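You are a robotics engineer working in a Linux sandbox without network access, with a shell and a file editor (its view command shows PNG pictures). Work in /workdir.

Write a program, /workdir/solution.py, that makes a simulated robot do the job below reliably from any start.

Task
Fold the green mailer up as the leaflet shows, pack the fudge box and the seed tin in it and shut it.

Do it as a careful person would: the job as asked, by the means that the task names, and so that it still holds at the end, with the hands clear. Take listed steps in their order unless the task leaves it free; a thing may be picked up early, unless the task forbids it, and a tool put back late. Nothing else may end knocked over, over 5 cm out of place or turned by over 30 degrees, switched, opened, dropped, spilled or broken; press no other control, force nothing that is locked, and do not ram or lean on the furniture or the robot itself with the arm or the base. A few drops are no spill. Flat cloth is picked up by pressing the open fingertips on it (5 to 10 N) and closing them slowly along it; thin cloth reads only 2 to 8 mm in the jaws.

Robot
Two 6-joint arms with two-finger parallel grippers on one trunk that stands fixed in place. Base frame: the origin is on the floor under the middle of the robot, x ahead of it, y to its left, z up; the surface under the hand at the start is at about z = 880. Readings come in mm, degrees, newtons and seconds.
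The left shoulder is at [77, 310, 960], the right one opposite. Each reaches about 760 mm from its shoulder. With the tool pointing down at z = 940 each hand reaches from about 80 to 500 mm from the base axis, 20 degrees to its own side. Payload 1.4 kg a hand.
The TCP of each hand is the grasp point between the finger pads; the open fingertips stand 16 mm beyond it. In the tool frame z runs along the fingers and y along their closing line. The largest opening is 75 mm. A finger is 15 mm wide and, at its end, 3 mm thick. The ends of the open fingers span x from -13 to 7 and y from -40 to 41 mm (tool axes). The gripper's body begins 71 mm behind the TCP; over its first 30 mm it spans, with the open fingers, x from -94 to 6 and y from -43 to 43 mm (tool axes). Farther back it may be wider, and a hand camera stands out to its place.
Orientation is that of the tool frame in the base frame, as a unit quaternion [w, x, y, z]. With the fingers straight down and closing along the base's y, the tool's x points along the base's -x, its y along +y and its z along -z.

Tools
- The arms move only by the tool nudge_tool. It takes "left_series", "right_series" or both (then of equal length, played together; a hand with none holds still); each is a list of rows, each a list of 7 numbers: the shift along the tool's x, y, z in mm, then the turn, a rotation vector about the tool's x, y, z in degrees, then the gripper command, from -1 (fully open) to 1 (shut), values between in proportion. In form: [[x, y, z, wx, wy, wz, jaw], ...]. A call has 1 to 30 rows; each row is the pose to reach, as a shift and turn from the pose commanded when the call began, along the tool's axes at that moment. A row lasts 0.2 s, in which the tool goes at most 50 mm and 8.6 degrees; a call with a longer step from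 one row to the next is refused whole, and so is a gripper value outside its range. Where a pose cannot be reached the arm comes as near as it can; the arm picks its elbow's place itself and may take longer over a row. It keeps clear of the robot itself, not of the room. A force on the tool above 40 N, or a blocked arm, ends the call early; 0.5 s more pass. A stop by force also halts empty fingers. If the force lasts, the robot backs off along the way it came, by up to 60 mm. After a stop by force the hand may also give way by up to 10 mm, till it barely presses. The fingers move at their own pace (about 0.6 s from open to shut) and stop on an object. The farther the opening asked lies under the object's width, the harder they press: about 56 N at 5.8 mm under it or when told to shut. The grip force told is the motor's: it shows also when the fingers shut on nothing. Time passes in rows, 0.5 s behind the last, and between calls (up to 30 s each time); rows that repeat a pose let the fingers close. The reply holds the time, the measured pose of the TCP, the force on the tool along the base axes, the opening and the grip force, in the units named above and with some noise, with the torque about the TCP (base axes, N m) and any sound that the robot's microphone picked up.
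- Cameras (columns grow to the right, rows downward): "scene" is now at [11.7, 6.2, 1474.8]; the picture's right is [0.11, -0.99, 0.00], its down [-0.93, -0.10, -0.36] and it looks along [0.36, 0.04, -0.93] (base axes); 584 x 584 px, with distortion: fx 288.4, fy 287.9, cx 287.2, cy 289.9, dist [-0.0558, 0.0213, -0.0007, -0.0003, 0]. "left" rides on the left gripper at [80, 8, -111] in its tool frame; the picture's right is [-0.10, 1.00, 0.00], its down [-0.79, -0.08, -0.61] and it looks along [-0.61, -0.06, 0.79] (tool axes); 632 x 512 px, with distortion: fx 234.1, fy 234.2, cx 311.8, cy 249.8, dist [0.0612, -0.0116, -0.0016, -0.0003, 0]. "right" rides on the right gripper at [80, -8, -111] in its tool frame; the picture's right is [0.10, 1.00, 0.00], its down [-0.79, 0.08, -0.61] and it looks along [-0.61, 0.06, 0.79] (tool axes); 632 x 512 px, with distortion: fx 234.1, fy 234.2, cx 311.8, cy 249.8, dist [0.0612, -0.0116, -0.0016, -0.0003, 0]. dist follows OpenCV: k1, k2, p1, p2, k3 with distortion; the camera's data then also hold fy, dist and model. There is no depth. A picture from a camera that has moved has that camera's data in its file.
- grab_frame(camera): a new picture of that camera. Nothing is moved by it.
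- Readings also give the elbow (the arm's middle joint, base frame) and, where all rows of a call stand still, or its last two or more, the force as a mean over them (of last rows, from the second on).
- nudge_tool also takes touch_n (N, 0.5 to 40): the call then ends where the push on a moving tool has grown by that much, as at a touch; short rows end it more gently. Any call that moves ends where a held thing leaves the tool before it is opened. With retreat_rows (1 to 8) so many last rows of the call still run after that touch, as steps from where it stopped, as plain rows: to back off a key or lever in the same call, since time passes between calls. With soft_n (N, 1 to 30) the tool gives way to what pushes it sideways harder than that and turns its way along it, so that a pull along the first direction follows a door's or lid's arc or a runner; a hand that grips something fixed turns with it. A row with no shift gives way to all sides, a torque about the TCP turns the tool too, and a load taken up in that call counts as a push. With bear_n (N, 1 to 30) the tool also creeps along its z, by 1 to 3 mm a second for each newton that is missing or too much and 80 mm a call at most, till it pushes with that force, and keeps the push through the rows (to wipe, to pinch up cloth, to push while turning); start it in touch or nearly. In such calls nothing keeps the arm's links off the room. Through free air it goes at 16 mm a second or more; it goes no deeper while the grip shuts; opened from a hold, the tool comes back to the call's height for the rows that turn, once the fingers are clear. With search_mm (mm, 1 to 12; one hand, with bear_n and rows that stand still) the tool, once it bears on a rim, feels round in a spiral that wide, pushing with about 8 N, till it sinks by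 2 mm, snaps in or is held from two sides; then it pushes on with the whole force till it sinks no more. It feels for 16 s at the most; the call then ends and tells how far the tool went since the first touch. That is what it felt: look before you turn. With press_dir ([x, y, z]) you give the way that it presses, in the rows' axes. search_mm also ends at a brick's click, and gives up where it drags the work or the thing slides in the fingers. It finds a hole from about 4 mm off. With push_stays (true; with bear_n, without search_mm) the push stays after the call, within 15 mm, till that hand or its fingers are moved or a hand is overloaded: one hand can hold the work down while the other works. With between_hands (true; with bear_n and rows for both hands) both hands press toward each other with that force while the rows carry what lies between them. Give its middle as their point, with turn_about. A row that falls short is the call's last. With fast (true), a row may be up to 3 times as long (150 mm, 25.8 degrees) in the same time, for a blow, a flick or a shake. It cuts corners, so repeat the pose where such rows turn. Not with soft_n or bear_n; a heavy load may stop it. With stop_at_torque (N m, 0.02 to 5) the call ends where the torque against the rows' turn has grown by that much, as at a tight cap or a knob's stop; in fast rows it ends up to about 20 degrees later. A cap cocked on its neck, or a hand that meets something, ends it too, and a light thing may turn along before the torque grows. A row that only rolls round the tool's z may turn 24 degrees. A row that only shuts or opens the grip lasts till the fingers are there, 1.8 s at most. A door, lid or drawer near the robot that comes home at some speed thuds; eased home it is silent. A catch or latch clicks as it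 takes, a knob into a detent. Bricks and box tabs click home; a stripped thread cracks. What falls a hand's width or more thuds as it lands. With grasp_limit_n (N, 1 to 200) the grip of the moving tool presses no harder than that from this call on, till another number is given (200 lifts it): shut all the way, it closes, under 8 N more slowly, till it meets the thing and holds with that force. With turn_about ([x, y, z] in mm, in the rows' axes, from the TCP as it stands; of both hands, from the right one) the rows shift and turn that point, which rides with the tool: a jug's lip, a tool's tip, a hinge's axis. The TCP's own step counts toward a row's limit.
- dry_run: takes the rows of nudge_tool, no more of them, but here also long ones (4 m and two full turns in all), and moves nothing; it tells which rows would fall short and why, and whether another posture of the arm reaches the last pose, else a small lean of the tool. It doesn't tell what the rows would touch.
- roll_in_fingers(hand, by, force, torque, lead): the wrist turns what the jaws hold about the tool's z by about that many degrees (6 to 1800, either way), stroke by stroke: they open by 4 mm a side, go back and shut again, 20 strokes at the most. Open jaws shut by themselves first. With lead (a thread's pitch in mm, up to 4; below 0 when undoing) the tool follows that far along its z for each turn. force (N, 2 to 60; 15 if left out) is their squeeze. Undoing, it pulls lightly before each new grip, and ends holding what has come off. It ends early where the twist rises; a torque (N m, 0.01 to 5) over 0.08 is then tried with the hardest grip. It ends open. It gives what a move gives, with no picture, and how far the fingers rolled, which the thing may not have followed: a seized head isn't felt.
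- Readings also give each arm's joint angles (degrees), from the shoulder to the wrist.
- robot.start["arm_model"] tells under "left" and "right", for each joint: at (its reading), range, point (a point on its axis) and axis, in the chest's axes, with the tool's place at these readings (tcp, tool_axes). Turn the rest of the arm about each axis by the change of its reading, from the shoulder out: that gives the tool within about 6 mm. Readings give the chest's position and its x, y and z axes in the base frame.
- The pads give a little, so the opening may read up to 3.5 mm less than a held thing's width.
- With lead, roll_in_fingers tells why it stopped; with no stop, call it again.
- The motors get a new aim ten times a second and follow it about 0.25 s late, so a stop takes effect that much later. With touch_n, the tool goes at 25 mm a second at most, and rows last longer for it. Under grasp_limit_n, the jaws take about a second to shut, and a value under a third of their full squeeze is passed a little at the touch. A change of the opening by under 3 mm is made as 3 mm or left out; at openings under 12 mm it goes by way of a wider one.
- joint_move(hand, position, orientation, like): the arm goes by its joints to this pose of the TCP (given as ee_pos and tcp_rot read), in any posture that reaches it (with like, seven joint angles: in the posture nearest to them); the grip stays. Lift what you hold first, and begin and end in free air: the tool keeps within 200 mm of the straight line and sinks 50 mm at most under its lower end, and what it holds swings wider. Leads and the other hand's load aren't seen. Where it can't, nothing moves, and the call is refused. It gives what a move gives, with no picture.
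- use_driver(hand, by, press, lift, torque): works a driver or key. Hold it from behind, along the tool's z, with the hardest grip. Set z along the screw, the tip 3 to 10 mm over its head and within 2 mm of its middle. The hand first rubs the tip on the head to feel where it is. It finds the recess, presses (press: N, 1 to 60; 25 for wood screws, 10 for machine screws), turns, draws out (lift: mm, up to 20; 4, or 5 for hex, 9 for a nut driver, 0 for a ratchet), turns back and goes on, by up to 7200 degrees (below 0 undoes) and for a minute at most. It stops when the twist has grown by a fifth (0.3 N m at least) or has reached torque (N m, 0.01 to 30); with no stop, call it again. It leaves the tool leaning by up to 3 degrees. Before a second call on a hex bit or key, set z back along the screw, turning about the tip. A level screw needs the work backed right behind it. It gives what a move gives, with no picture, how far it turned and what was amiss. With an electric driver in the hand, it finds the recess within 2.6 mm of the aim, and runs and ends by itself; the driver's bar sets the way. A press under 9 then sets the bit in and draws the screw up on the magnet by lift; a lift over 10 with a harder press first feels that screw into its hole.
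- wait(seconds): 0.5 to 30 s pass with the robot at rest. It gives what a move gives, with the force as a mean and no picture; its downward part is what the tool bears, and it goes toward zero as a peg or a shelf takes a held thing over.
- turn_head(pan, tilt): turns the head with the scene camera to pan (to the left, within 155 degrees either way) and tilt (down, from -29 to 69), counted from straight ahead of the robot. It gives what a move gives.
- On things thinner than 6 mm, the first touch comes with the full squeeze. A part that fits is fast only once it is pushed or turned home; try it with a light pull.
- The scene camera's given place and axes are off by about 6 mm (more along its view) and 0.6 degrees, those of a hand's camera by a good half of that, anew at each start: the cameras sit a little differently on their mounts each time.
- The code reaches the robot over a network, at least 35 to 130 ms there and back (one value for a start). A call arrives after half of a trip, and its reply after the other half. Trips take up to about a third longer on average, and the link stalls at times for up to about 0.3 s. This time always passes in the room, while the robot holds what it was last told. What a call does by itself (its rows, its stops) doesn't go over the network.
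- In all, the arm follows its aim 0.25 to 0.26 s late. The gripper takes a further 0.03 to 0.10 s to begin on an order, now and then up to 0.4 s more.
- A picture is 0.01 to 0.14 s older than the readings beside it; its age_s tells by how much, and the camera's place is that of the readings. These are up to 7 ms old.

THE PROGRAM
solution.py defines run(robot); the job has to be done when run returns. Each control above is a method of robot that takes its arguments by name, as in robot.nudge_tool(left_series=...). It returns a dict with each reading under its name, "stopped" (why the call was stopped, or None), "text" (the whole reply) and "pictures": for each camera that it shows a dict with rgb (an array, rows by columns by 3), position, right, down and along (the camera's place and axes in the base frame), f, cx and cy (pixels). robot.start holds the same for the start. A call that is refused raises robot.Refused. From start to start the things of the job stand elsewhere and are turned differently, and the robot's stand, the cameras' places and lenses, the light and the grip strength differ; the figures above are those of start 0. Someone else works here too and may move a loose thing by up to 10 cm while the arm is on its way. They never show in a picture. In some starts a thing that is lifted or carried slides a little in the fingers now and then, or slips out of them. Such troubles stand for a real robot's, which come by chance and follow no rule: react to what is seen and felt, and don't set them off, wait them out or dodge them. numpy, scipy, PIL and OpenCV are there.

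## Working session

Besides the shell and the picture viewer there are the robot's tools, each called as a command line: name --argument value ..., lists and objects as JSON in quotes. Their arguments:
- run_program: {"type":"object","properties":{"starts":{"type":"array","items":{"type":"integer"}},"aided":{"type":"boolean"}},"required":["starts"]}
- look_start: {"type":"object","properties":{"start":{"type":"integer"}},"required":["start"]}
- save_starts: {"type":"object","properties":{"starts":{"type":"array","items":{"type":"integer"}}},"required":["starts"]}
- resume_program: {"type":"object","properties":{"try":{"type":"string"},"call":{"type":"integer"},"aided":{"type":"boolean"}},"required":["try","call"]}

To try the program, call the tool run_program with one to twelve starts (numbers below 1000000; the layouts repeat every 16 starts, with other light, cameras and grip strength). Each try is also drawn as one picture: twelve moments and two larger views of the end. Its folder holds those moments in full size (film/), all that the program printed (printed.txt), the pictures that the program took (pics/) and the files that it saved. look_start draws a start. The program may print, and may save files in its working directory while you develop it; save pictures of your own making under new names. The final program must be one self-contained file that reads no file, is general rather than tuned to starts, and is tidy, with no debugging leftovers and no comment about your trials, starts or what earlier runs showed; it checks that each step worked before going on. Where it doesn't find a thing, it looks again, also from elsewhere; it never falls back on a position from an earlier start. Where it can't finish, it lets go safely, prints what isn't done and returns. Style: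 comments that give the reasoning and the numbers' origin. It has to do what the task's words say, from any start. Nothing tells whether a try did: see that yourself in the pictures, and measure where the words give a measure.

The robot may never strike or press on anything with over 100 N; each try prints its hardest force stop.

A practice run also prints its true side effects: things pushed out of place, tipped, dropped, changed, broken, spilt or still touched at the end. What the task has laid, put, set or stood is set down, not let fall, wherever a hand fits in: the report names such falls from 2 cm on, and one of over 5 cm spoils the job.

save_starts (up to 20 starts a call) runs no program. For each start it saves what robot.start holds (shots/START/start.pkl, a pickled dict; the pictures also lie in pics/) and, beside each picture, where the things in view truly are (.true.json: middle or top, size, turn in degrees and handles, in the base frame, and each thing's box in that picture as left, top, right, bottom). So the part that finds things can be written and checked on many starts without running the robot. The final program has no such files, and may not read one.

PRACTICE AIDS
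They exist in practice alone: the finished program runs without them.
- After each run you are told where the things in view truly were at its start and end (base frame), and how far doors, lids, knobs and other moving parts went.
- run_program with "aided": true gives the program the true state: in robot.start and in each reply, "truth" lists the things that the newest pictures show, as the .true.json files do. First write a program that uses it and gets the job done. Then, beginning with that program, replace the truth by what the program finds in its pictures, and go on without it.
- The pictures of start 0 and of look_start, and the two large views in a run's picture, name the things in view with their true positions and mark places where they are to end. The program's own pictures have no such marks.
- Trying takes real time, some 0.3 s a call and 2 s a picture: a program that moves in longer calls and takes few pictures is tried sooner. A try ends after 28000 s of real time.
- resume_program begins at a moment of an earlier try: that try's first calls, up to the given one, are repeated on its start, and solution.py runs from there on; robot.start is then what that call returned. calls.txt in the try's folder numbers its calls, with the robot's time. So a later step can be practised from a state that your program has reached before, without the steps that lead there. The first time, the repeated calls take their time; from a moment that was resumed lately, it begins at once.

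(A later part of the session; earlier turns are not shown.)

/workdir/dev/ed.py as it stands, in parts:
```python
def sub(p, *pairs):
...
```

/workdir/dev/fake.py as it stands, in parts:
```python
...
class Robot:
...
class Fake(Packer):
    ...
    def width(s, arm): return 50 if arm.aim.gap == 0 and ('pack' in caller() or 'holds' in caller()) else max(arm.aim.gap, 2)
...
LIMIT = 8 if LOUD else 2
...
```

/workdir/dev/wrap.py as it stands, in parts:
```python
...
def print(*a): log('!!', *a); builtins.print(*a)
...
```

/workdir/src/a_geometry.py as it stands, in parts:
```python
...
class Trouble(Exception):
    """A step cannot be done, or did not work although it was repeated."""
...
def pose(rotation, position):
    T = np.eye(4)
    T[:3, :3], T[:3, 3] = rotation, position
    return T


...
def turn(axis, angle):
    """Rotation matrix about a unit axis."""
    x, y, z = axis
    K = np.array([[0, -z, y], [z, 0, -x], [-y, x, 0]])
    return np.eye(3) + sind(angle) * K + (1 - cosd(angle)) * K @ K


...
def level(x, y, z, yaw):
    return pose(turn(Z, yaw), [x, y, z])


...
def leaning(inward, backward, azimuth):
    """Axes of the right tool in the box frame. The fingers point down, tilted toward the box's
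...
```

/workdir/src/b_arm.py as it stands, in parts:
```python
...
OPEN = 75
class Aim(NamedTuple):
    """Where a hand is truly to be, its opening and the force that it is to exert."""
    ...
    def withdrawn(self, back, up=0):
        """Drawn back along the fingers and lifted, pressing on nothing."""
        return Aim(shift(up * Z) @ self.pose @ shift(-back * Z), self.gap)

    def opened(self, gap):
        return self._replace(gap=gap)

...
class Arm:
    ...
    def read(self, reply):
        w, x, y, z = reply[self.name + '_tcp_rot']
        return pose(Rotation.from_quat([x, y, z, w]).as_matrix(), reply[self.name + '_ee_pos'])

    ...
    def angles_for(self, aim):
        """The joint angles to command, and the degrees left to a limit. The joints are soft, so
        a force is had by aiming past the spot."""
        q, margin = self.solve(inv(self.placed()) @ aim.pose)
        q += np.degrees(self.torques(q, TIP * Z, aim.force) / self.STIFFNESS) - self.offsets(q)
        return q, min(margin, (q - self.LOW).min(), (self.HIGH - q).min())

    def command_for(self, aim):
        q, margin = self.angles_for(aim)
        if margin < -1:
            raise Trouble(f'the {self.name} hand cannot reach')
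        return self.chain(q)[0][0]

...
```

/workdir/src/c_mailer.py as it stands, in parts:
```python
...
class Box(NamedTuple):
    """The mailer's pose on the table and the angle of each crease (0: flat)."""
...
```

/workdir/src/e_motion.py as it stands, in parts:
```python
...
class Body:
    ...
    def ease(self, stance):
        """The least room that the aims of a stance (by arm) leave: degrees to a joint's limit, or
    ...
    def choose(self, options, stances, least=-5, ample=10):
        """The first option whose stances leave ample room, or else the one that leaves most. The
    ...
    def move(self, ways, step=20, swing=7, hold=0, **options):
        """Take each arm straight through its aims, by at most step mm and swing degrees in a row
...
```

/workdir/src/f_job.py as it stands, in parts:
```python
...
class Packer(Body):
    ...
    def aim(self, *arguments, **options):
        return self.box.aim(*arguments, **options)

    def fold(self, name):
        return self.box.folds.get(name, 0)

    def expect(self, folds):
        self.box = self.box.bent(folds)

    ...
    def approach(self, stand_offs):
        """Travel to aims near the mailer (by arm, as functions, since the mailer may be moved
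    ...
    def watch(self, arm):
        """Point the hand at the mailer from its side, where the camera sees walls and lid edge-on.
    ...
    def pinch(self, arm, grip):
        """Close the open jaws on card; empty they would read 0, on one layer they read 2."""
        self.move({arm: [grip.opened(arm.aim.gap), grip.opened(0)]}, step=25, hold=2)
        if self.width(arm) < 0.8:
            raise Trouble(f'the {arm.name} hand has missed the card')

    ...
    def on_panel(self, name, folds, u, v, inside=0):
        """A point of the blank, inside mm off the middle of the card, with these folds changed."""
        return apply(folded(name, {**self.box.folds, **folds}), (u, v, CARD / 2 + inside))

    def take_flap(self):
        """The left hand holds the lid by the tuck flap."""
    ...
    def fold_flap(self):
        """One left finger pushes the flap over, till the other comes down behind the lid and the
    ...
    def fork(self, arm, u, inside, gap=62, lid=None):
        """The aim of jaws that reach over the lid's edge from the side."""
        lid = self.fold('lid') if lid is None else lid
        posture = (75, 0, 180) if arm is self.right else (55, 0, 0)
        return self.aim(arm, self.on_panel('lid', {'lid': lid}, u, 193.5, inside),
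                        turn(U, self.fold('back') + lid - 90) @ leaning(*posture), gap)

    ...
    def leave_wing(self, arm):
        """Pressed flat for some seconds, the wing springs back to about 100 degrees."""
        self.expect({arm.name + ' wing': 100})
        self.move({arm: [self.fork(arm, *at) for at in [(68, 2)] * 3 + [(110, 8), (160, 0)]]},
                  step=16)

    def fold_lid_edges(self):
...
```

View /tmp/v.png

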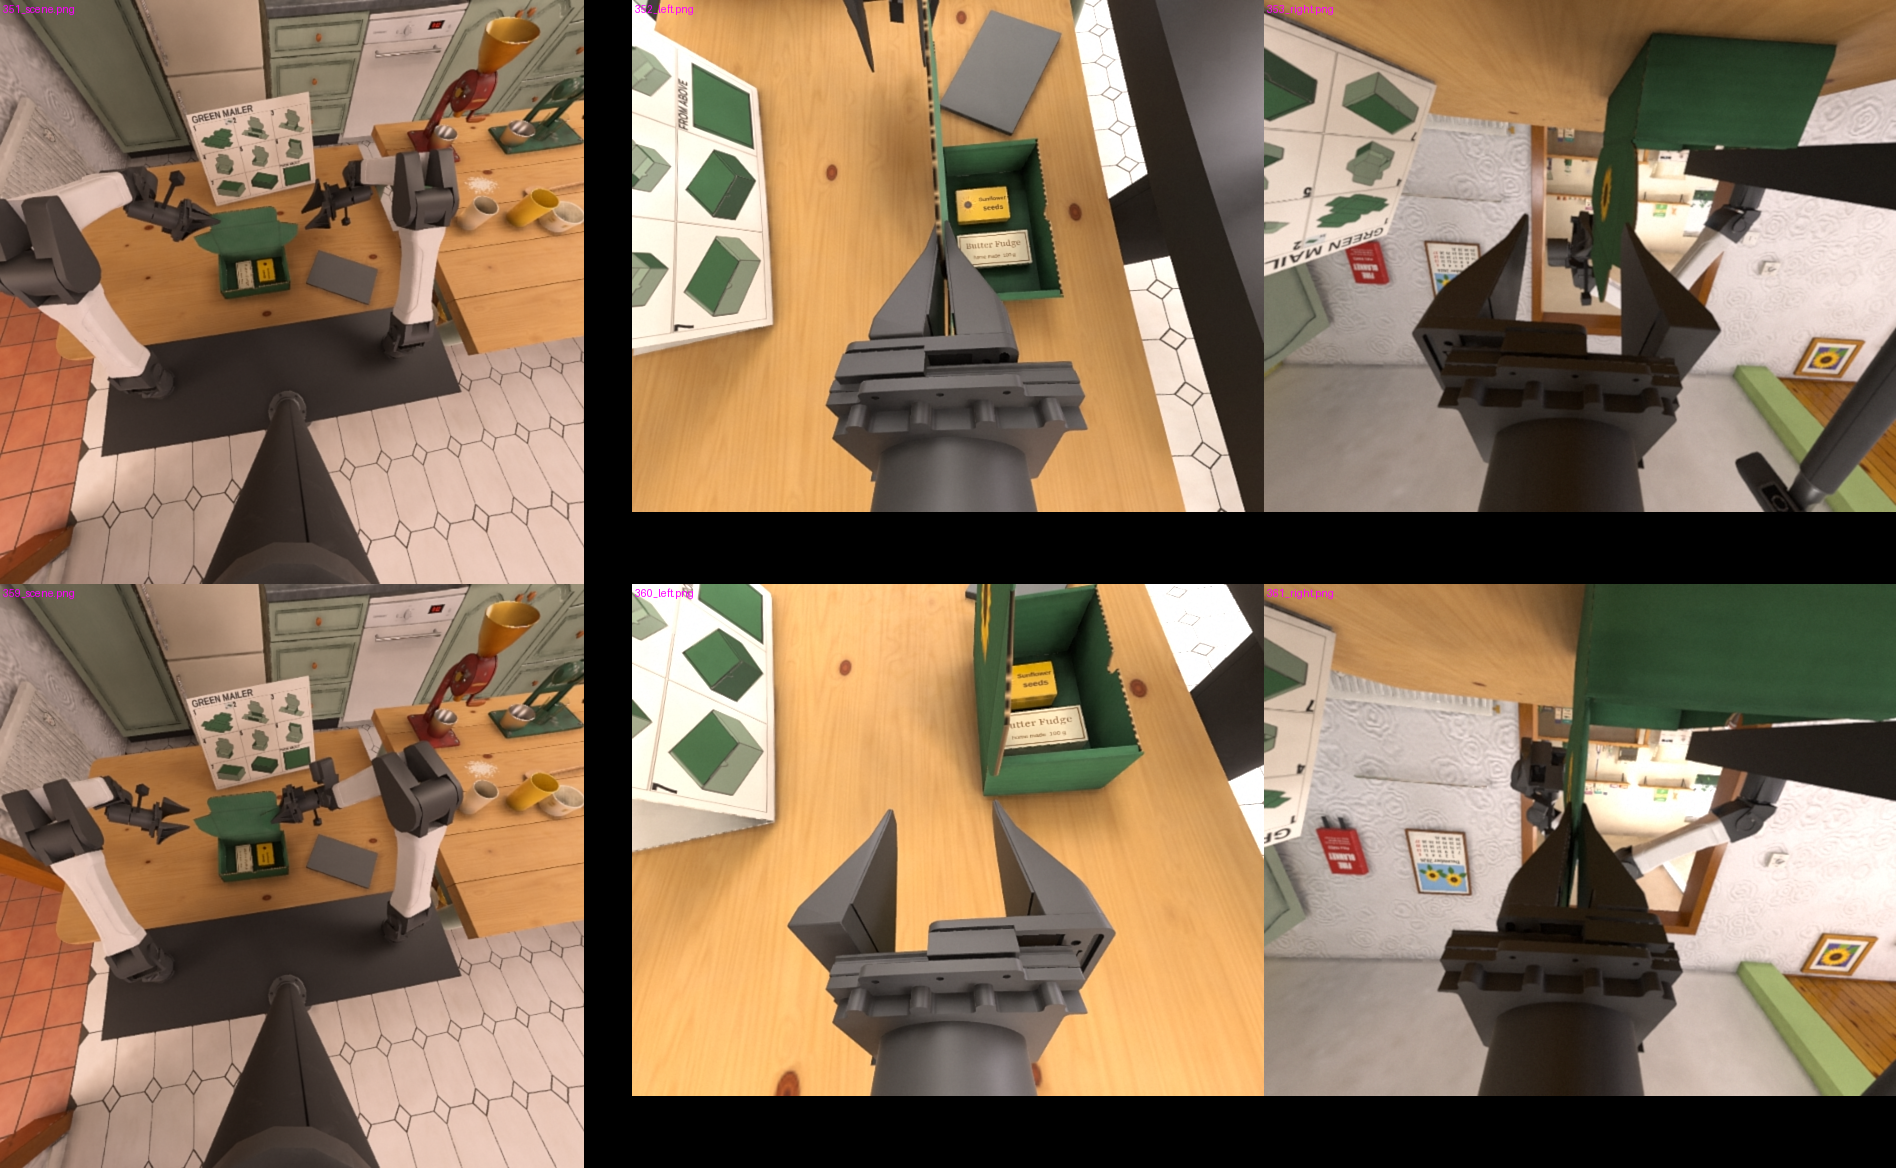

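```bash
cd /workdir/runs; for r in 07[0-9]_* 08[01]_* 090_*; do [ -s $r/printed.txt ] && { echo "$r: $(sort $r/printed.txt | uniq -c | tr -s ' ' | tr '\n' ';' | cut -c1-250)"; }; done; ls -d 07[0-9]_* 08[01]_* 090_* | wc -l; cat ../dev/fake.py | head -70; cat ../dev/sm
```

```text
076_start33:  1 fold the right ears in: stopped in row 4 (left hand): the force on the tool passed its limit at 46 N (the readings are from after the stop); the commanded pose is now the measured one; 1 shut the lid: stopped in row 11 (left hand): the force on th
076_start35:  1 raise the front wall: the blank lay too near and had to be slid out first;
076_start36:  4 lift the lid: it is out of reach;
076_start39:  1 lift the lid: stopped in row 7 (left hand): the force on the tool passed its limit at 40 N (the readings are from after the stop); the commanded pose is now the measured one;
076_start40:  1 shut the lid: stopped in row 8 (left hand): the force on the tool passed its limit at 53 N (the readings are from after the stop); the commanded pose is now the measured one; 2 shut the lid: the right hand cannot reach;
076_start44:  1 shut the lid: stopped in row 11 (left hand): the force on the tool passed its limit at 47 N (the readings are from after the stop); the commanded pose is now the measured one;
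076_start45:  3 fold wings and flap in: the left hand cannot reach;
076_start46:  1 raise the front wall: stopped in row 11 (left hand): the force on the tool passed its limit at 40 N (the readings are from after the stop); the commanded pose is now the measured one;
077_start48:  3 fold wings and flap in: the flap does not give way; 1 pack the seed tin: the seed tin does not lie still;
077_start49:  3 pack the fudge box: it is out of reach; 1 pack the fudge box: stopped in row 6 (right hand): the force on the tool passed its limit at 54 N (the readings are from after the stop); the commanded pose is now the measured one;
077_start50:  3 fold wings and flap in: the flap does not give way;
077_start51:  4 fold wings and flap in: the flap does not give way; 1 raise the front wall: the blank lay too near and had to be slid out first;
077_start52:  3 fold wings and flap in: the flap does not give way; 1 lock the right side: the tabs do not click;
077_start53:  3 fold wings and flap in: the flap does not give way;
077_start54:  3 fold wings and flap in: the flap does not give way;
077_start55:  4 pack the fudge box: the fudge box is not in the hand;
077_start56:  2 raise the back wall: the left hand cannot reach; 1 raise the back wall: the mailer does not lie still; 1 raise the back wall: the right hand has missed the card;
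077_start61:  3 fold wings and flap in: the flap does not give way; 1 pack the fudge box: the fudge box is not in the hand;
077_start62:  4 fold wings and flap in: the flap does not give way;
078_start65:  3 pack the fudge box: the fudge box is not in the hand;
078_start67:  1 raise the front wall: the blank lay too near and had to be slid out first;
078_start68:  1 lock the right side: the right hand cannot reach; 1 lock the right side: the tabs do not click; 1 lock the right side: there is no free way for the left hand;
078_start71:  1 pack the fudge box: the fudge box lies out of reach;
079_start105:  1 Stopped: the mailer is not to be seen. Not done: raise the front wall; lift the lid; raise the back wall; fold the left ears in; fold the right ears in; lock the right side; lock the left side; pack the fudge box; pack the seed tin; fold wings and
081_start112:  1 pack the seed tin: the seed tin is not in the hand;
081_start115:  1 raise the front wall: the blank lay too near and had to be slid out first;
081_start117:  7 lift the lid: there is no room on the table;
081_start65:  1 pack the seed tin: the seed tin is not in the hand;
081_start68:  1 pack the seed tin: the seed tin is not in the hand;
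090_start117:  6 fold wings and flap in: the left hand cannot reach; 1 pack the seed tin: the seed tin is not in the hand;
090_start123:  1 lock the left side: the tabs do not click;
090_start131:  1 raise the front wall: the blank lay too near and had to be slid out first;
79
"""Reach check: the job on a perfect kinematic robot.  fake.py [-v] starts..."""
exec(open('core.py').read())
import sys, traceback
from multiprocessing import Pool
LOUD = '-v' in sys.argv
def things(st):
    tr = json.load(open(glob.glob(f'/workdir/shots/{st}/pics/*scene.true.json')[0])); tr = tr if isinstance(tr, list) else tr['things']; return {t['name']: t for t in tr}
class Robot:
    class Refused(Exception): pass
    def __init__(s, st): s.start = start_of(st); s.t = 0
    def nudge_tool(s, fast=False, grasp_limit_n=None, **k):
        for name, rows in k.items():
            P = [np.eye(4)] + [from_six(np.array(r[:6])) for r in rows]
            worst = np.max([apart(A, B) for A, B in zip(P, P[1:])], 0) / (3 if fast else 1)
            if (worst > [50, 8.6]).any() or max(abs(r[6]) for r in rows) > 1: OUT.append(f'   ROW TOO LONG {caller()} {worst} {max(abs(r[6]) for r in rows)}')
        s.t += len(rows) * .2 + .6
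        return dict(s.start, stopped=None, text='click' if grasp_limit_n == 7 else '', left_width=5, right_width=5)
    def joint_move(s, **k): return dict(s.start)
def caller():
    f = sys._getframe(1); chain = []
    while f and f.f_code.co_name != 'one':
        if f.f_code.co_name not in ('play', 'move', 'step', '<lambda>', 'nudge_tool'): chain.append(f'{f.f_code.co_name}:{f.f_lineno}')
        f = f.f_back
    return '<'.join(chain[:3])
class Fake(Packer):
    def look(s): s.seen = s.box.folds
    def view(s, arm=None): return None
    def lag(s, arm): s.nl = getattr(s, "nl", 0) + 1; return Z * 2.5 * (s.nl % 3 == 0)
    def upward_force(s, arm): return 0
    def width(s, arm): return 50 if arm.aim.gap == 0 and ('pack' in caller() or 'holds' in caller()) else max(arm.aim.gap, 2)
    def push_blank(s):
        look = s.look
        def moved():
            look()
            if 'approach' not in caller(): s.box = Box(level(*{310: (322, 140, 740, -72), 329: (337, 183, 740, -103)}[round(s.box.pose[0, 3])]), {})
        s.look = moved; super().push_blank(); del s.look
    def find(s, name): return s.goods[name]
    def spot(s, v, name, near, half): return s.goods[name]
    def play(s, rows, **o):
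        n = max(map(len, rows.values())); res = []
        for k in range(n):
            st = {a: rows[a][min(k, len(rows[a]) - 1)] if a in rows else a.aim for a in s.arms}; B = {}; r = {}
            for a, aim in st.items(): q, m = a.angles_for(aim); (c,), rad = a.balls(q, aim.gap); B[a] = (c, rad); r[a.name[0] + 'joint'] = m; r[a.name[0] + 'table'] = (c[:, 2] - rad)[8:].min() - 740
            for a in rows: r[a.name[0] + 'plate'] = self_clearance(*B[a], (np.zeros((1, 3)), 0)).min()
            r['arms'] = (np.linalg.norm(B[s.left][0][:, None] - B[s.right][0], axis=2) - B[s.left][1][:, None] - B[s.right][1]).min() - 38
            res.append({k: v for k, v in r.items() if k == 'arms' or k[0] in [a.name[0] for a in rows]})
        low = {k: round(min(r[k] for r in res)) for k in res[0]}; low = {k: v for k, v in low.items() if v < LIMIT}
        if low: OUT.append(f'   {caller()} {low}')
        return super().play(rows, **o)
    def free_way(s, *a, **k):
        way = super().free_way(*a, **k); t = f'   site{len(way)} {way[-1][:2, 3]} {yaw_of(way[-1]):.0f}'; OUT[0] += t * (t != getattr(s, 'lt', '')); s.lt = t; return way
def table_of(st, blank):
    ds = [d for d in sorted(glob.glob('/workdir/runs/*_start*')) if int(d.split('start')[1]) % 16 == st and d > '/workdir/runs/048' and os.path.exists(d + '/state.pkl') and 0 in pickle.load(open(d + '/state.pkl', 'rb')) and len(glob.glob(d + '/pics/00[1-9]_scene.png'))]
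    v = View(pic(glob.glob(ds[-1] + '/pics/00[1-9]_scene.png')[0]) if ds else start_of(st)['pictures']['scene'])
    v.pose = blank.pose @ inv(search_box(v, blank, 40, np.arange(-4, 5), 3)[1].pose) @ v.pose
    t = Table(v, blank)
    if not ds: OUT[0] += ' (no parked picture)'
    return t
LIMIT = 8 if LOUD else 2
def one(st):
    global OUT, find_good
    OUT = [f'#### {st}']; T = things(st); p = Fake(Robot(st)); m = T['green mailer']; t0 = time.time()
    p.goods = {n: level(*T[n]['centre'], T[n]['yaw']) for n in GOODS}; find_good = lambda v, n, near, half: p.goods[n]
    blank = Box(level(*m['centre'][:2], 740, m['yaw']), {})
    p.table = table_of(st, blank)
    try:
        for a in p.arms: p.park(a)
        p.box = blank
        if '-c' in sys.argv:
            for a in p.arms:
#!/bin/bash
# summary of the logs of a run number
for d in /workdir/runs/$1_*; do echo "#### $(basename $d)"; grep -E '^==|^!!|>>|FAILED|REFUSED|look [0-9]+ step' $d/log.txt | grep -v 'heard: click' | sed -E 's/ from call / @/; s/look [0-9]+ step //; s/ [0-9]+s$//; s/; the commanded pose is now the measured one//; s/ (L|R)(F|B)E=8[0-9]\/(89|90)//g' | cut -c1-${2:-170}; done
```

```bash
cd /workdir; cat src/a_geometry.py src/b_arm.py
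```

```text
"""Fold the green roll-end mailer, pack the fudge box and the seed tin in it, and shut it.

The order is the leaflet's: front and back wall up, the four ears in, each side rolled over its
ears until the tabs click, the goods in, wings and tuck flap in, lid down.

The flat blank, whose shape is known, first serves to calibrate the arms and cameras. From then
on its outline is fitted in the pictures before every step (where does it lie?) and after it (did
the fold take?). Creases keep only about 55 % of a bend, so most are folded well past their goal.

Units are mm, degrees and N. A pose is a 4 x 4 matrix. The box frame has its origin on the table
under the middle of the base, u to the right, v toward the lid and z up.
"""
import re
from contextlib import suppress
from itertools import product
from typing import NamedTuple

import cv2
import numpy as np
from scipy.ndimage import binary_opening, gaussian_filter, map_coordinates
from scipy.optimize import least_squares
from scipy.spatial import cKDTree
from scipy.spatial.transform import Rotation


class Trouble(Exception):
    """A step cannot be done, or did not work although it was repeated."""


# ---------------------------------------------------------------------------------- geometry

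U, V, Z = np.eye(3)


def sind(angle):
    return np.sin(np.radians(angle))


def cosd(angle):
    return np.cos(np.radians(angle))


def pose(rotation, position):
    T = np.eye(4)
    T[:3, :3], T[:3, 3] = rotation, position
    return T


def shift(vector):
    return pose(np.eye(3), vector)


def turn(axis, angle):
    """Rotation matrix about a unit axis."""
    x, y, z = axis
    K = np.array([[0, -z, y], [z, 0, -x], [-y, x, 0]])
    return np.eye(3) + sind(angle) * K + (1 - cosd(angle)) * K @ K


def about(point, axis, angle):
    """The motion that turns about the line through a point."""
    R = turn(axis, angle)
    return pose(R, point - R @ point)


def inv(T):
    return pose(T[:3, :3].T, -T[:3, :3].T @ T[:3, 3])


def apply(T, points):
    return np.asarray(points, float) @ T[:3, :3].T + T[:3, 3]


def to_six(T):
    """A pose as shift and rotation vector, the form of a row of nudge_tool."""
    return np.concatenate([T[:3, 3], Rotation.from_matrix(T[:3, :3]).as_rotvec(degrees=True)])


def from_six(six):
    return pose(Rotation.from_rotvec(six[3:], degrees=True).as_matrix(), six[:3])


def apart(A, B):
    """Distance and angle between two poses."""
    return np.linalg.norm(to_six(inv(A) @ B).reshape(2, 3), axis=1)


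def between(A, B, share):
    return A @ from_six(share * to_six(inv(A) @ B))


def level(x, y, z, yaw):
    return pose(turn(Z, yaw), [x, y, z])


def yaw_of(T):
    return np.degrees(np.arctan2(T[1, 0], T[0, 0]))


def leaning(inward, backward, azimuth):
    """Axes of the right tool in the box frame. The fingers point down, tilted toward the box's
    middle and toward the lid. The camera rides inward (azimuth 0), in front (-90) or outward."""
    across = np.cross(-Z, [-sind(inward) / cosd(inward), sind(backward) / cosd(backward), -1])
    slope = np.linalg.norm(across)
    tilt = turn(across / (slope + 1e-12), np.degrees(np.arctan(slope)))
    return tilt @ turn(Z, -azimuth) @ turn(V, 180)


def to_block(points, low, high):
    """Distance of points from a block that is square to the axes."""
    return np.linalg.norm(np.maximum(np.maximum(low - points, points - high), 0), axis=-1)


# -------------------------------------------------------------------------------------- arms

TIP = 16  # the fingertips stand this far beyond the TCP
OPEN = 75


class Aim(NamedTuple):
    """Where a hand is truly to be, its opening and the force that it is to exert."""
    pose: np.ndarray
    gap: float
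    force: np.ndarray = np.zeros(3)

    def moved(self, motion):
        return self._replace(pose=motion @ self.pose)

    def withdrawn(self, back, up=0):
        """Drawn back along the fingers and lifted, pressing on nothing."""
        return Aim(shift(up * Z) @ self.pose @ shift(-back * Z), self.gap)

    def opened(self, gap):
        return self._replace(gap=gap)

    def pressing(self, force):
        return self._replace(force=np.asarray(force, float))


class Arm:
    """Kinematics of one arm, and the difference between where it is read and where it is."""

    # Joints of the left arm at the angles HOME, and their ranges, from the robot's arm model.
    HOME = np.array([0, 0, 90, 0, 90, 0])
    POINTS = np.array([[60, 300, 919.1], [80, 300, 960], [80, 300, 1224],
                       [325, 300, 1284], [399, 300, 1284], [434.3, 300, 1284]])
    AXES = np.array([[0, 0, -1], [0, 1, 0], [0, 1, 0], [0, 1, 0], [0, 0, 1], [-1, 0, 0]])
    LOW = np.array([-148, -88, 2, -88, 2, -118])
    HIGH = np.array([173, 118, 175, 88, 178, 118])
    # N m per radian, from how far the hand stays behind its command under a known push.
    STIFFNESS = np.array([330, 330, 190, 20, 13, 10])
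    # Sag that the motors do not see, in degrees per metre of the hand's lever. This and the tilt
    # of the mount in placed() belong to the arm's build and were measured with its camera.
    SAG = np.array([0, 1.14, 0.65, 4.5, 6.46, 0])
    # Usual size of what calibrate() finds: offsets of the six joints, a shift of the whole arm,
    # and the shift and turn of the camera on its mount.
    SPREAD = np.array([.6, .4, .5, 2.5, 1.3, 1.9, 2.5, 1.5, 1, 2, 2, 3.2, .25, .25, .2])

    def __init__(self, name, start):
        self.name = name
        self.side = 1 if name == 'left' else -1
        self.errors = np.zeros(15)
        self.command = self.read(start)
        self.mount = inv(self.command) @ camera_pose(start['pictures'][name])
        self.aim = Aim(self.true_pose(self.command), OPEN)
        self.adrift = True  # command is a reading, which is some mm off what the robot holds

    def read(self, reply):
        w, x, y, z = reply[self.name + '_tcp_rot']
        return pose(Rotation.from_quat([x, y, z, w]).as_matrix(), reply[self.name + '_ee_pos'])

    def chain(self, angles):
        """Tool poses, joint points and joint axes for rows of joint angles."""
        angles = np.atleast_2d(angles) - self.HOME
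        T = np.tile(np.eye(4), (len(angles), 1, 1))
        points, axes = [], []
        for point, axis, q in zip(self.POINTS * [1, self.side, 1],
                                  self.AXES * [self.side, 1, self.side], angles.T):
            points.append(T[:, :3, :3] @ point + T[:, :3, 3])
            axes.append(T[:, :3, :3] @ axis)
            joint = np.tile(np.eye(4), (len(angles), 1, 1))
            joint[:, :3, :3] = Rotation.from_rotvec(np.outer(q, axis), degrees=True).as_matrix()
            joint[:, :3, 3] = point - joint[:, :3, :3] @ point
            T = T @ joint
        tool = pose(turn(V, 90), [565.3, 300 * self.side, 1240])
        return T @ tool, np.stack(points, 1), np.stack(axes, 1)

    def solve(self, T):
        """Joint angles for a tool pose, and the degrees left to the nearest limit (< 0: none)."""
        x, z = T[:3, 0], T[:3, 2]
        wrist = T[:3, 3] - 44 * x - 166.3 * z - [60, 300 * self.side, 960]
        heading = np.arctan2(wrist[1], wrist[0])
        ahead = np.array([np.cos(heading), np.sin(heading), 0])
        across = np.array([-ahead[1], ahead[0], 0])
        # Joints 2 to 4 are parallel: a two-link arm in the upright plane through the wrist.
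        pitch = np.arctan2(-z[2], z @ ahead)
        out = np.hypot(wrist[0], wrist[1]) - 20 - 74 * np.cos(pitch)
        up = wrist[2] + 74 * np.sin(pitch)
        upper, fore, reach = 264, np.hypot(245, 60), np.hypot(out, up)
        bend = np.arccos(np.clip((reach**2 - upper**2 - fore**2) / (2 * upper * fore), -1, 1))
        q2 = np.arctan2(out, up) - np.arctan2(fore * np.sin(bend), upper + fore * np.cos(bend))
        q3 = bend + np.arctan2(60, 245)
        q4 = (pitch - q2 - q3 + 1.5 * np.pi) % (2 * np.pi) - np.pi
        q5 = np.pi / 2 + self.side * np.arcsin(np.clip(z @ across, -1, 1))
        x0 = -ahead * np.sin(pitch) - Z * np.cos(pitch)
        roll = np.arctan2(-T[:3, 1] @ x0, x @ x0)
        q = np.degrees([-self.side * heading, q2, q3, q4, q5, -self.side * roll])
        return q, min((q - self.LOW).min(), (self.HIGH - q).min(), (upper + fore - reach) / 1.5)

    def torques(self, q, point, force):
        """Joint torques (N m) of a force at a point that is given in the tool frame."""
        (T,), (points,), (axes,) = self.chain(q)
        return np.cross(axes, apply(T, point) - points) @ force / 1000

    def offsets(self, q):
        return self.errors[:6] + self.SAG * self.torques(q, [-44, 0, -110], -Z)

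    def placed(self):
        """Where the arm as a whole truly stands. The joint offsets are made up for at one
        posture, hand down in front of the shoulder, so the tool is read rightly there."""
        posture = np.array([0, 20, 80, 80, 90, 0])
        read, true = self.chain([posture, posture + self.errors[:6]])[0][:, :3, 3]
        return shift(self.errors[6:9] + [-0.5, 0, 2.8] + read - true) @ about(read, V, -1.13)

    def true_pose(self, read):
        q = self.solve(read)[0]
        return self.placed() @ self.chain(q + self.offsets(q))[0][0]

    def true_camera(self, read_camera):
        tool = self.true_pose(read_camera @ inv(self.mount))
        return tool @ self.mount @ from_six(self.errors[9:])

    def angles_for(self, aim):
        """The joint angles to command, and the degrees left to a limit. The joints are soft, so
        a force is had by aiming past the spot."""
        q, margin = self.solve(inv(self.placed()) @ aim.pose)
        q += np.degrees(self.torques(q, TIP * Z, aim.force) / self.STIFFNESS) - self.offsets(q)
        return q, min(margin, (q - self.LOW).min(), (self.HIGH - q).min())

    def command_for(self, aim):
        q, margin = self.angles_for(aim)
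        if margin < -1:
            raise Trouble(f'the {self.name} hand cannot reach')
        return self.chain(q)[0][0]

    def balls(self, angles, gap, load=()):
        """Centres (for each row of angles) and radii of balls that cover hand and forearm."""
        fingers = [(x, side * (gap / 2 + half), z, half + 5) for side in (-1, 1)
                   for x, z, half in ((-1, 10, 2), (-4, -6, 4), (-9, -24, 8), (-16, -46, 12))]
        rack = [(x, y, -84, 19) for x in (-79, -56, -32, -9) for y in (-29, 0, 29)]
        rest = [(-44, 0, -115, 33), (-44, 0, -145, 33), (10, 0, -135, 12), (45, 0, -135, 14),
                (87, 8 * self.side, -121, 24), (96, 8 * self.side, -101, 16)]
        hand = np.array(fingers + rack + rest + list(load), float)
        T, joints, _ = self.chain(angles)
        on_hand = hand[:, :3] @ T[:, :3, :3].transpose(0, 2, 1) + T[:, None, :3, 3]
        on_arm = [joints[:, 4]] + [joints[:, 3] + t * (joints[:, 2] - joints[:, 3])
                                   for t in (0, .2, .4, .6, .8)]
        return (np.concatenate([on_hand, np.stack(on_arm, 1)], 1),
                np.concatenate([hand[:, 3], [40, 45, 38, 38, 38, 38]]))


def self_clearance(centres, radii, other):
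    """Room of each ball beyond the 38 mm that the robot keeps from its own shoulder plate and
    from the balls of its other arm."""
    to_plate = to_block(centres, np.array([-81, -420, 873]), np.array([145, 420, 893]))
    to_other = np.linalg.norm(centres[..., None, :] - other[0], axis=-1) - other[1]
    return np.minimum(to_plate, to_other.min(-1)) - radii - 38
```

```bash
cd /workdir/dev; sed -n 70,120p fake.py; cat sites.py; cat core.py | head -30; cat ed.py
```

```text
            for a in p.arms:
                for aim in p.viewpoints(a, 0): p.travel(a, aim)
                p.park(a)
        for what, action, done in p.steps():
            try: action()
            except Trouble as e:
                if 'slid out' not in str(e): raise
                OUT.append('   slid out'); action()
            for a in p.arms: p.watch(a)
            if LOUD: OUT.append(f'  {what} t={p.robot.t:.0f}')
    except Exception as e: OUT.append(f'   FAILED {e!r} {[f"{f.name}:{f.lineno}" for f in traceback.extract_tb(e.__traceback__)][1:]}')
    OUT[0] += f'  t={p.robot.t:.0f} cpu={time.time() - t0:.0f}'
    return '\n'.join(OUT)
if __name__ == '__main__':
    with Pool(os.cpu_count()) as pool:
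        for o in pool.imap(one, [int(a) for a in sys.argv[1:] if a[0] != '-']): print(o)
"""site.py step x,y,yaw ... : least joint margins in a step at given sites"""
import sys; A=sys.argv[1:]; sys.argv=sys.argv[:1]
exec(open('fake.py').read().split("LIMIT = 8")[0]); LIMIT=-99
FOLDS=[]
def prep():
    global OUT, find_good
    OUT=['']; p=Fake(Robot(0)); p.box=Box(level(360,130,740,-90),{}); p.travel=lambda arm,goal,load=(): setattr(arm,'aim',goal) or setattr(arm,'command',arm.command_for(goal)); p.slide=lambda *a:None; p.slide_tray=lambda *a:None; p.free_way=lambda *a:()
    return p
p=prep(); p.pack=lambda *a:None
for k,(w,a,d) in enumerate(p.steps()):
    FOLDS.append(dict(p.box.folds))
    if k==3: p.box=Box(level(390,130,740,-90),p.box.folds)
    if k==7: p.box=Box(level(385,55,740,-90),p.box.folds)
    a()
for k in map(int,A[0].split(',')):
  for s in A[1:]:
    x,y,yaw=map(float,s.split(',')); p=prep(); p.box=Box(level(x,y,740,yaw),FOLDS[k]); low={}
    for arm in p.arms:
        def cf(aim,arm=arm):
            q,m=arm.angles_for(aim); mm=np.minimum(q-arm.LOW,arm.HIGH-q); j=mm.argmin()+1 if mm.min()<m+1.5 else 0
            if m<low.get(arm.name,(99,))[0]: low[arm.name]=(round(m),f'q{j}',(caller().split('<')+[''])[1])
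            return arm.chain(q)[0][0]
        arm.command_for=cf
    try: p.steps()[k][1]()
    except Trouble as e: low['x']=e
    print(k,s,low)
import glob, json, pickle, time, os
from PIL import Image
for f in sorted(glob.glob('/workdir/src/[a-z]_*.py')): exec(compile(open(f).read(), f, 'exec'))
np.set_printoptions(precision=1, suppress=True, linewidth=220)
def pic(path):
    d = json.load(open(path[:-4] + '.json')); d['rgb'] = np.array(Image.open(path).convert('RGB')); return d
def start_of(st): return pickle.load(open(f'/workdir/shots/{st}/start.pkl', 'rb'))
NAMES = {'front wall': 'front', 'back wall': 'back', 'lid': 'lid', 'tuck flap': 'flap'}
for w in ('left', 'right'):
    NAMES.update({f'{w} {k}': f'{w} {k}' for k in ('front ear', 'back ear', 'outer wall', 'wall top', 'inner wall')}); NAMES[f'{w} lid wing'] = f'{w} wing'
def overlay(view, box, path=None):
    im = cv2.resize(view.rgb.astype(np.uint8), None, fx=2, fy=2, interpolation=cv2.INTER_CUBIC)
    for F, p in zip(box.frames(), PANELS.values()):
        cv2.polylines(im, [np.round((view.project(apply(F, p.rim)) * 2 + .5) * 8).astype(np.int32)], True, (255, 255, 255), 1, cv2.LINE_AA, 3)
    for q in view.outline(box, 3)[2]: cv2.circle(im, tuple(np.round(q * 2 + .5).astype(int).tolist()), 2, (255, 0, 255), -1)
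    if path: Image.fromarray(im).save(path)
    return im
def sub(p, *pairs):
    p = '/workdir/src/' + {'a': 'a_geometry', 'b': 'b_arm', 'c': 'c_mailer', 'd': 'd_vision', 'e': 'e_motion', 'f': 'f_job'}[p] + '.py' if len(p) == 1 else p
    s = open(p).read()
    for a, b in zip(pairs[::2], pairs[1::2]):
        if isinstance(a, tuple):
            assert s.count(a[0]) == 1, (a[0], s.count(a[0]))
            i = s.index(a[0]); j = s.index(a[1], i); s = s[:i] + b + s[j:]
        else:
            assert s.count(a) == 1, (a, s.count(a)); s = s.replace(a, b)
    open(p, 'w').write(s)
```

```bash
cd /workdir/dev; export OMP_NUM_THREADS=1 OPENBLAS_NUM_THREADS=1; rm -rf old/src_090; cp -r ../src old/src_090; cat > e_.py <<'EOF'
from ed import sub
sub('f', ('    def take_flap(self):', '    def fold_flap(self):'), '''    def take_flap(self):
        """The left hand holds the lid by the tuck flap; from the side, if that is bent already."""
        def grip(lean, azimuth):
            tilt = self.fold('back') + self.fold('lid') + self.fold('flap') - 90
            return self.aim(self.left, self.on_panel('flap', {}, 60, 286.5),
                            turn(U, tilt) @ leaning(lean, 0, azimuth))

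        how = self.choose(product((50, 70, 85), (0, 180)), lambda how: [
            {self.left: grip(*how).withdrawn(back)} for back in (0, 60)])
        self.approach({self.left: lambda: grip(*how).withdrawn(60).opened(50)})
        self.pinch(self.left, grip(*how))

''', ('''        self.approach({arm: lambda: self.fork(arm, 180, -48)})''', '    def leave_wing'), '''        for behind in (56, 68):
            self.approach({arm: lambda: self.fork(arm, 180, -behind)})
            self.expect({arm.name + ' wing': 170})
            self.move({arm: [self.fork(arm, *at) for at in ((140, -behind), (130, -10), (100, 8))]},
                      step=18)
            self.move({arm: [self.fork(arm, 68, 8)]}, step=12)
            self.move({arm: [self.fork(arm, 68, 2, 0)]}, hold=3)
            if 4 < self.width(arm) < 10:  # two layers of card read 6
                return
            self.leave_wing(arm)
        raise Trouble(f'the {arm.name} hand has missed the wing')

''')
EOF
python3 e_.py; cat > r9.py <<'EOF'
import sys; sys.argv=sys.argv[:1]
exec(open('fake.py').read().split("LIMIT = 8")[0]); LIMIT=6
Fake.width = lambda s, arm: 6 if arm.aim.gap == 0 else arm.aim.gap
tray = {'front':89.5,'back':89.5}
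for s in ('left','right'): tray.update({f'{s} front ear':90,f'{s} back ear':90,f'{s} outer wall':90,f'{s} wall top':81,f'{s} inner wall':99})
for site in ((372,40,-90),(385,55,-93),(360,30,-87)):
  for lid,flap,lw,rw in ((0,0,0,0),(-6,-8,0,0),(0,30,100,100),(0,62,100,100),(21,62,-4,103),(25,40,100,100),(10,70,100,100)):
    OUT=['']; p=Fake(Robot(0)); p.box=Box(level(site[0],site[1],740,site[2]),{**tray,'lid':lid,'flap':flap,'left wing':lw,'right wing':rw}); p.slide_tray=lambda *a:None
    try:
        for a in p.arms: a.aim=Aim(pose(turn(V,180),[300,480*a.side,970]),OPEN); a.command=a.command_for(a.aim); p.watch(a)
        OUT[:]=['']; p.fold_lid_edges()
    except Trouble as e: OUT.append(f' FAILED {e} {[f"{f.name}:{f.lineno}" for f in traceback.extract_tb(e.__traceback__)][1:]}')
    print(site,lid,flap,lw,rw,'\n'.join(OUT))
EOF
python3 r9.py
```

```text
(372, 40, -90) 0 0 0 0 
(372, 40, -90) -6 -8 0 0 
   travel:184<approach:40<take_flap:737 {'ljoint': 1}
(372, 40, -90) 0 30 100 100 
(372, 40, -90) 0 62 100 100 
(372, 40, -90) 21 62 -4 103 
   pinch:155<take_flap:738<fold_lid_edges:802 {'ljoint': 5}
   release:200<fold_lid_edges:804<<module>:11 {'ljoint': 5}
(372, 40, -90) 25 40 100 100 
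(372, 40, -90) 10 70 100 100 
(385, 55, -93) 0 0 0 0 
   travel:184<approach:40<take_wing:778 {'ljoint': 4}
(385, 55, -93) -6 -8 0 0 
 FAILED it is out of reach ['fold_lid_edges:802', 'take_flap:735', 'choose:111']
(385, 55, -93) 0 30 100 100 
   travel:184<approach:40<take_wing:778 {'ljoint': 4}
(385, 55, -93) 0 62 100 100 
   travel:184<approach:40<take_wing:778 {'ljoint': 4}
(385, 55, -93) 21 62 -4 103 
   travel:184<approach:40<take_flap:737 {'ljoint': 4}
(385, 55, -93) 25 40 100 100 
(385, 55, -93) 10 70 100 100 
(360, 30, -87) 0 0 0 0 
(360, 30, -87) -6 -8 0 0 
(360, 30, -87) 0 30 100 100 
(360, 30, -87) 0 62 100 100 
(360, 30, -87) 21 62 -4 103 
 FAILED it is out of reach ['fold_lid_edges:802', 'take_flap:735', 'choose:111']
(360, 30, -87) 25 40 100 100 
(360, 30, -87) 10 70 100 100 
```

```bash
cd /workdir/dev; export OMP_NUM_THREADS=1 OPENBLAS_NUM_THREADS=1; cat > r10.py <<'EOF'
import sys; sys.argv=sys.argv[:1]
exec(open('fake.py').read().split("LIMIT = 8")[0]); LIMIT=6
tray = {'front':89.5,'back':89.5}
opts=list(product((30,50,70,85,110),(0,180)))
print(opts)
for site in ((372,40,-90),(385,55,-93),(360,30,-87)):
  for lid,flap in ((0,0),(-6,-8),(0,30),(0,62),(21,62),(25,40),(25,70)):
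    OUT=['']; p=Fake(Robot(0)); p.box=Box(level(site[0],site[1],740,site[2]),{**tray,'lid':lid,'flap':flap})
    def grip(lean,az):
        tilt = p.fold('back') + p.fold('lid') + p.fold('flap') - 90
        return p.aim(p.left, p.on_panel('flap', {}, 60, 286.5), turn(U, tilt) @ leaning(lean, 0, az))
    print(site,lid,flap,[round(min(p.ease({p.left:grip(*o).withdrawn(b)}) for b in (0,60))) for o in opts], [p.left.angles_for(grip(50,0).withdrawn(b))[0].round() for b in (0,60)])
EOF
python3 r10.py; cd ../runs; for r in 081_* 090_*; do grep -A12 "^== 9" $r/log.txt | grep -E "stand_back|pinch" | head -2 | sed -E 's/ (L|R)(F|B)E=[0-9\/]+//g; s/ (L|R)(OW|WT|IW)=[0-9\/]+//g' | cut -c1-150; done
```

```text
[(30, 0), (30, 180), (50, 0), (50, 180), (70, 0), (70, 180), (85, 0), (85, 180), (110, 0), (110, 180)]
(372, 40, -90) 0 0 [4, -2, 12, 8, 12, 9, -99, -99, -99, -99] [array([ 5., 27., 95., 54., 40., 97.]), array([-2., 27., 86., 71., 40., 87.])]
(372, 40, -90) -6 -8 [-99, -99, -99, -99, -4, -99, -99, -99, -99, -99] [array([ 4., 40., 75., 75., 39., 97.]), array([-2., 44., 61., 93., 40., 87.])]
(372, 40, -90) 0 30 [10, 45, 16, 34, 10, 12, -5, -99, -99, -99] [array([  6.,  11., 123.,  11.,  43.,  97.]), array([ -3.,   5., 120.,  28.,  39.,  86.])]
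(372, 40, -90) 0 62 [12, 15, 19, 11, 7, 10, -4, -99, -99, -99] [array([  6.,  10., 146., -41.,  46.,  94.]), array([ -3.,  -2., 151., -28.,  37.,  87.])]
(372, 40, -90) 21 62 [-99, -99, -99, -99, 0, -99, -99, -99, -99, -99] [array([  8.,  23., 163., -90.,  48.,  92.]), array([ -4.,  18., 173., -92.,  36.,  89.])]
(372, 40, -90) 25 40 [-1, 4, 4, -2, 5, 5, -99, -99, -99, -99] [array([  8.,   5., 161., -53.,  47.,  95.]), array([ -4., -11., 165., -36.,  36.,  87.])]
(372, 40, -90) 25 70 [-99, -99, -99, -99, -99, -99, -99, -99, -99, -99] [array([   8.,   41.,  164., -118.,   48.,   89.]), array([  -4.,   49.,  172., -135.,   36.,   90.])]
(385, 55, -93) 0 0 [-3, -99, 3, -2, -3, -99, -99, -99, -99, -99] [array([ 3., 33., 85., 63., 40., 90.]), array([-3., 35., 74., 80., 40., 80.])]
(385, 55, -93) -6 -8 [-99, -99, -99, -99, -99, -99, -99, -99, -99, -99] [array([ 3., 48., 62., 85., 40., 90.]), array([ -3.,  55.,  41., 106.,  42.,  82.])]
(385, 55, -93) 0 30 [16, 39, 23, 26, 10, 0, -99, -99, -99, -99] [array([  3.,  16., 115.,  19.,  40.,  90.]), array([ -5.,  12., 111.,  37.,  36.,  78.])]
(385, 55, -93) 0 62 [16, 15, 23, 16, 4, 2, -99, -99, -99, -99] [array([  3.,  14., 140., -35.,  40.,  90.]), array([ -6.,   4., 143., -21.,  32.,  81.])]
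(385, 55, -93) 21 62 [-99, -99, -2, -99, -1, -99, -99, -99, -99, -99] [array([  3.,  24., 158., -85.,  40.,  90.]), array([ -9.,  18., 166., -83.,  28.,  86.])]
(385, 55, -93) 25 40 [2, 3, 12, 2, 2, -99, -99, -99, -99, -99] [array([  3.,   8., 155., -47.,  40.,  90.]), array([ -9.,  -4., 158., -29.,  29.,  79.])]
(385, 55, -93) 25 70 [-99, -99, -99, -99, -99, -99, -99, -99, -99, -99] [array([   3.,   40.,  159., -113.,   40.,   90.]), array([ -10.,   44.,  166., -125.,   27.,   92.])]
(360, 30, -87) 0 0 [6, 3, 9, 16, 5, 13, -99, -2, -99, -99] [array([  6.,  21., 104.,  46.,  40., 104.]), array([-1., 20., 96., 63., 40., 93.])]
(360, 30, -87) -6 -8 [-99, -99, 0, -99, 6, 3, -99, -99, -99, -99] [array([  5.,  33.,  86.,  66.,  38., 103.]), array([-1., 35., 75., 83., 39., 92.])]
(360, 30, -87) 0 30 [5, 46, 10, 41, 8, 14, -99, -4, -99, -99] [array([  8.,   6., 130.,   5.,  46., 103.]), array([ -1.,  -2., 128.,  22.,  41.,  93.])]
(360, 30, -87) 0 62 [9, 15, 13, 8, 10, 12, -5, -4, -99, -99] [array([ 10.,   6., 151., -45.,  51.,  98.]), array([ -0.,  -8., 157., -32.,  42.,  92.])]
(360, 30, -87) 21 62 [-99, -99, -99, -99, -99, -99, -99, -99, -99, -99] [array([ 13.,  23., 168., -95.,  56.,  93.]), array([   1.,   19.,  179., -100.,   44.,   91.])]
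(360, 30, -87) 25 40 [-3, 6, -2, -4, 9, -3, -5, -99, -99, -99] [array([ 13.,   2., 166., -58.,  55.,  99.]), array([  1., -19., 172., -38.,  43.,  92.])]
(360, 30, -87) 25 70 [-99, -99, -99, -99, -99, -99, -99, -99, -99, -99] [array([  14.,   43.,  168., -124.,   57.,   89.]), array([   1.,   58.,  177., -149.,   44.,   90.])]
   look 297 stand_back moved[-2.5  0.2  0.4] err[0.5 0.2 0.4] FR=90/89 BA=89/89 LI=1/-1 FL=-3/-0 LW=-8/-7 RW=1/0 10s
[302 479] pinch:1067<take_flap l[-59 71 222] d[-1 0 -1] F[0 4 0] w2.2/56
   look 291 stand_back moved[-3.1  1.   0.5] err[-0.1  0.   0.5] FR=91/89 BA=88/89 LI=1/-1 FL=-1/-0 LW=-4/-4 RW=1/0 9s
[296 439] pinch:1067<take_flap l[-59 71 222] d[-1 0 -1] F[0 0 1] w2.2/53
   look 286 stand_back moved[-2.2  1.5  0.6] err[0.8 2.5 0.6] FR=90/89 BA=88/90 LI=1/-1 FL=-0/-0 LW=-6/-5 RW=2/0 8s
[291 436] pinch:1067<take_flap l[-59 72 222] d[-1 -1 0] F[0 -3 0] w2.0/59 M[371 43 742]-90
   look 315 stand_back moved[-4.1  1.4  0.6] err[-0.1 -1.6  0.6] FR=90/89 BA=88/89 LI=1/-1 FL=-3/-1 LW=-4/-4 RW=1/0 12s
[320 479] pinch:1067<take_flap l[-60 72 221] d[0 -1 0] F[0 0 2] w2.1/54 M[375 45 741]-90 FL=-1
   look 285 stand_back moved[-1.8  1.1  0.3] err[0.2 2.1 0.3] FR=90/89 BA=88/89 LI=1/-1 FL=-1/-1 LW=-8/-8 RW=1/0 8s
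[290 426] pinch:1067<take_flap l[-60 70 220] d[0 0 1] F[-1 3 1] w2.1/56 M[371 43 741]-90
   look 283 stand_back moved[-1.8  1.8  0.8] err[ 1.1 -1.2 -0.2] FR=91/89 BA=89/89 LI=1/-1 FL=-3/-1 LW=-4/-4 RW=1/0 10s
[288 434] pinch:1067<take_flap l[-60 70 222] d[0 1 -1] F[-1 -4 -1] w2.1/54
   look 283 stand_back moved[-3.6  0.9  0.4] err[-0.6 -1.1  0.4] FR=90/89 BA=88/89 LI=2/-1 FL=0/-0 LW=-4/-4 RW=1/0 9s
[288 437] pinch:1067<take_flap l[-59 71 223] d[-1 1 -2] F[0 -4 0] w2.0/50 M[374 44 741]-90
   look 283 stand_back moved[-4.4  1.4  0.5] err[-1.4 -0.6  0.5] FR=90/89 BA=88/89 LI=1/-1 FL=-1/-0 LW=-4/-4 RW=1/0 9s
[288 434] pinch:1067<take_flap l[-61 69 222] d[1 2 0] F[-1 2 0] w2.2/50 M[374 43 742]-89
   look 283 stand_back moved[-1.7  1.3  0.7] err[1.3 0.3 0.7] FR=90/89 BA=88/89 LI=1/-1 FL=-1/-0 LW=-4/-3 RW=2/0 10s
[288 458] pinch:1067<take_flap l[-59 71 223] d[-1 1 -1] F[0 2 2] w2.0/51 M[373 43 742]-90
   look 308 stand_back moved[-3.2  0.8  0.6] err[-0.2 -0.2  0.6] FR=90/89 BA=88/89 LI=1/-1 FL=-1/-0 LW=-5/-5 RW=2/0 8s
[313 464] pinch:1067<take_flap l[-60 71 222] d[0 0 -1] F[1 0 0] w2.0/52
   look 305 stand_back moved[-1.1  2.4  0.5] err[-0.1  2.4  0.5] FR=91/89 BA=88/89 LI=1/-1 FL=-1/-1 LW=-7/-6 RW=1/0 10s
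[310 469] pinch:1067<take_flap l[-61 72 222] d[1 0 0] F[1 4 2] w2.2/56 M[371 41 741]-90 FL=0
   look 318 stand_back moved[-3.6  0.1  0.4] err[ 0.4 -0.9  0.4] FR=90/89 BA=88/89 LI=1/-1 FL=-1/-1 LW=-4/-4 RW=1/0 10s
[323 475] pinch:1078<take_flap l[-60 70 222] d[0 1 -1] F[-1 1 0] w2.2/54
   look 313 stand_back moved[-2.1 -0.4  0.7] err[-0.1  0.6  0.7] FR=90/89 BA=88/89 LI=1/-1 FL=-3/-1 LW=-5/-5 RW=1/0 10s
[318 466] pinch:1078<take_flap l[-61 71 222] d[1 1 -1] F[1 0 1] w2.1/51 M[371 42 742]-90
   look 286 stand_back moved[-2.6  0.4  0.4] err[ 1.4 -0.6  0.4] FR=90/89 BA=88/89 LI=1/-1 FL=1/-0 LW=-5/-5 RW=1/0 9s
[291 442] pinch:1078<take_flap l[-60 70 222] d[0 1 -1] F[-2 -3 0] w2.2/54 M[373 44 742]-90
   look 325 stand_back moved[-2.2 -0.2  0.5] err[ 0.8 -1.2  0.5] FR=91/89 BA=88/89 LI=2/-1 FL=-2/-0 LW=-6/-4 RW=2/0 10s
[330 498] pinch:1078<take_flap l[-61 69 222] d[1 2 -1] F[1 -3 0] w2.0/58 M[373 43 742]-90 FL=-2
   look 284 stand_back moved[-0.1  0.2  0.3] err[0.9 1.2 0.3] FR=90/89 BA=88/89 LI=1/-1 FL=-1/0 LW=-5/-4 RW=1/0 10s
[289 460] pinch:1078<take_flap l[-59 71 221] d[-1 0 1] F[-1 2 1] w2.0/52 M[371 41 742]-90
   look 284 stand_back moved[-2.1  1.   0.4] err[0.9 1.  0.4] FR=90/89 BA=88/89 LI=1/-1 FL=-1/-1 LW=-5/-4 RW=1/0 8s
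[289 441] pinch:1078<take_flap l[-60 70 223] d[0 0 -1] F[0 1 2] w2.0/59 M[372 43 742]-90
   look 285 stand_back moved[-2.   1.1  0.4] err[1.  0.1 0.4] FR=90/89 BA=88/89 LI=1/-1 FL=-1/-0 LW=-5/-4 RW=1/0 8s
[290 440] pinch:1078<take_flap l[-59 70 223] d[-1 1 -1] F[0 3 2] w2.1/57 M[372 43 741]-90
   look 295 stand_back moved[-1.  -0.3  0.4] err[ 0.  -1.3  0.4] FR=90/89 BA=88/89 LI=1/-1 FL=-1/-0 LW=-6/-5 RW=1/0 10s
[300 454] pinch:1078<take_flap l[-60 70 220] d[0 1 2] F[1 -3 0] w1.9/59
   look 315 stand_back moved[-3.6  1.   0.6] err[ 0.4 -1.   0.6] FR=90/89 BA=89/89 LI=1/-1 FL=-5/-1 LW=-5/-4 RW=0/0 10s
[320 495] pinch:1078<take_flap l[-60 72 222] d[0 0 -1] F[-1 0 0] w2.2/59 M[373 44 742]-90 FL=-4
   look 285 stand_back moved[-3.6  0.2  0.4] err[-0.6  1.2 -0.6] FR=90/89 BA=88/89 LI=1/-1 FL=0/-0 LW=-5/-5 RW=1/0 8s
[290 434] pinch:1078<take_flap l[-61 69 222] d[1 1 0] F[0 -2 0] w2.1/56
   look 283 stand_back moved[-2.3 -0.5  0.5] err[0.7 2.5 0.5] FR=91/89 BA=89/89 LI=1/-1 FL=-1/-0 LW=-6/-4 RW=2/0 10s
[288 438] pinch:1078<take_flap l[-61 69 221] d[1 1 0] F[0 -1 0] w2.3/53 M[369 43 742]-90
```

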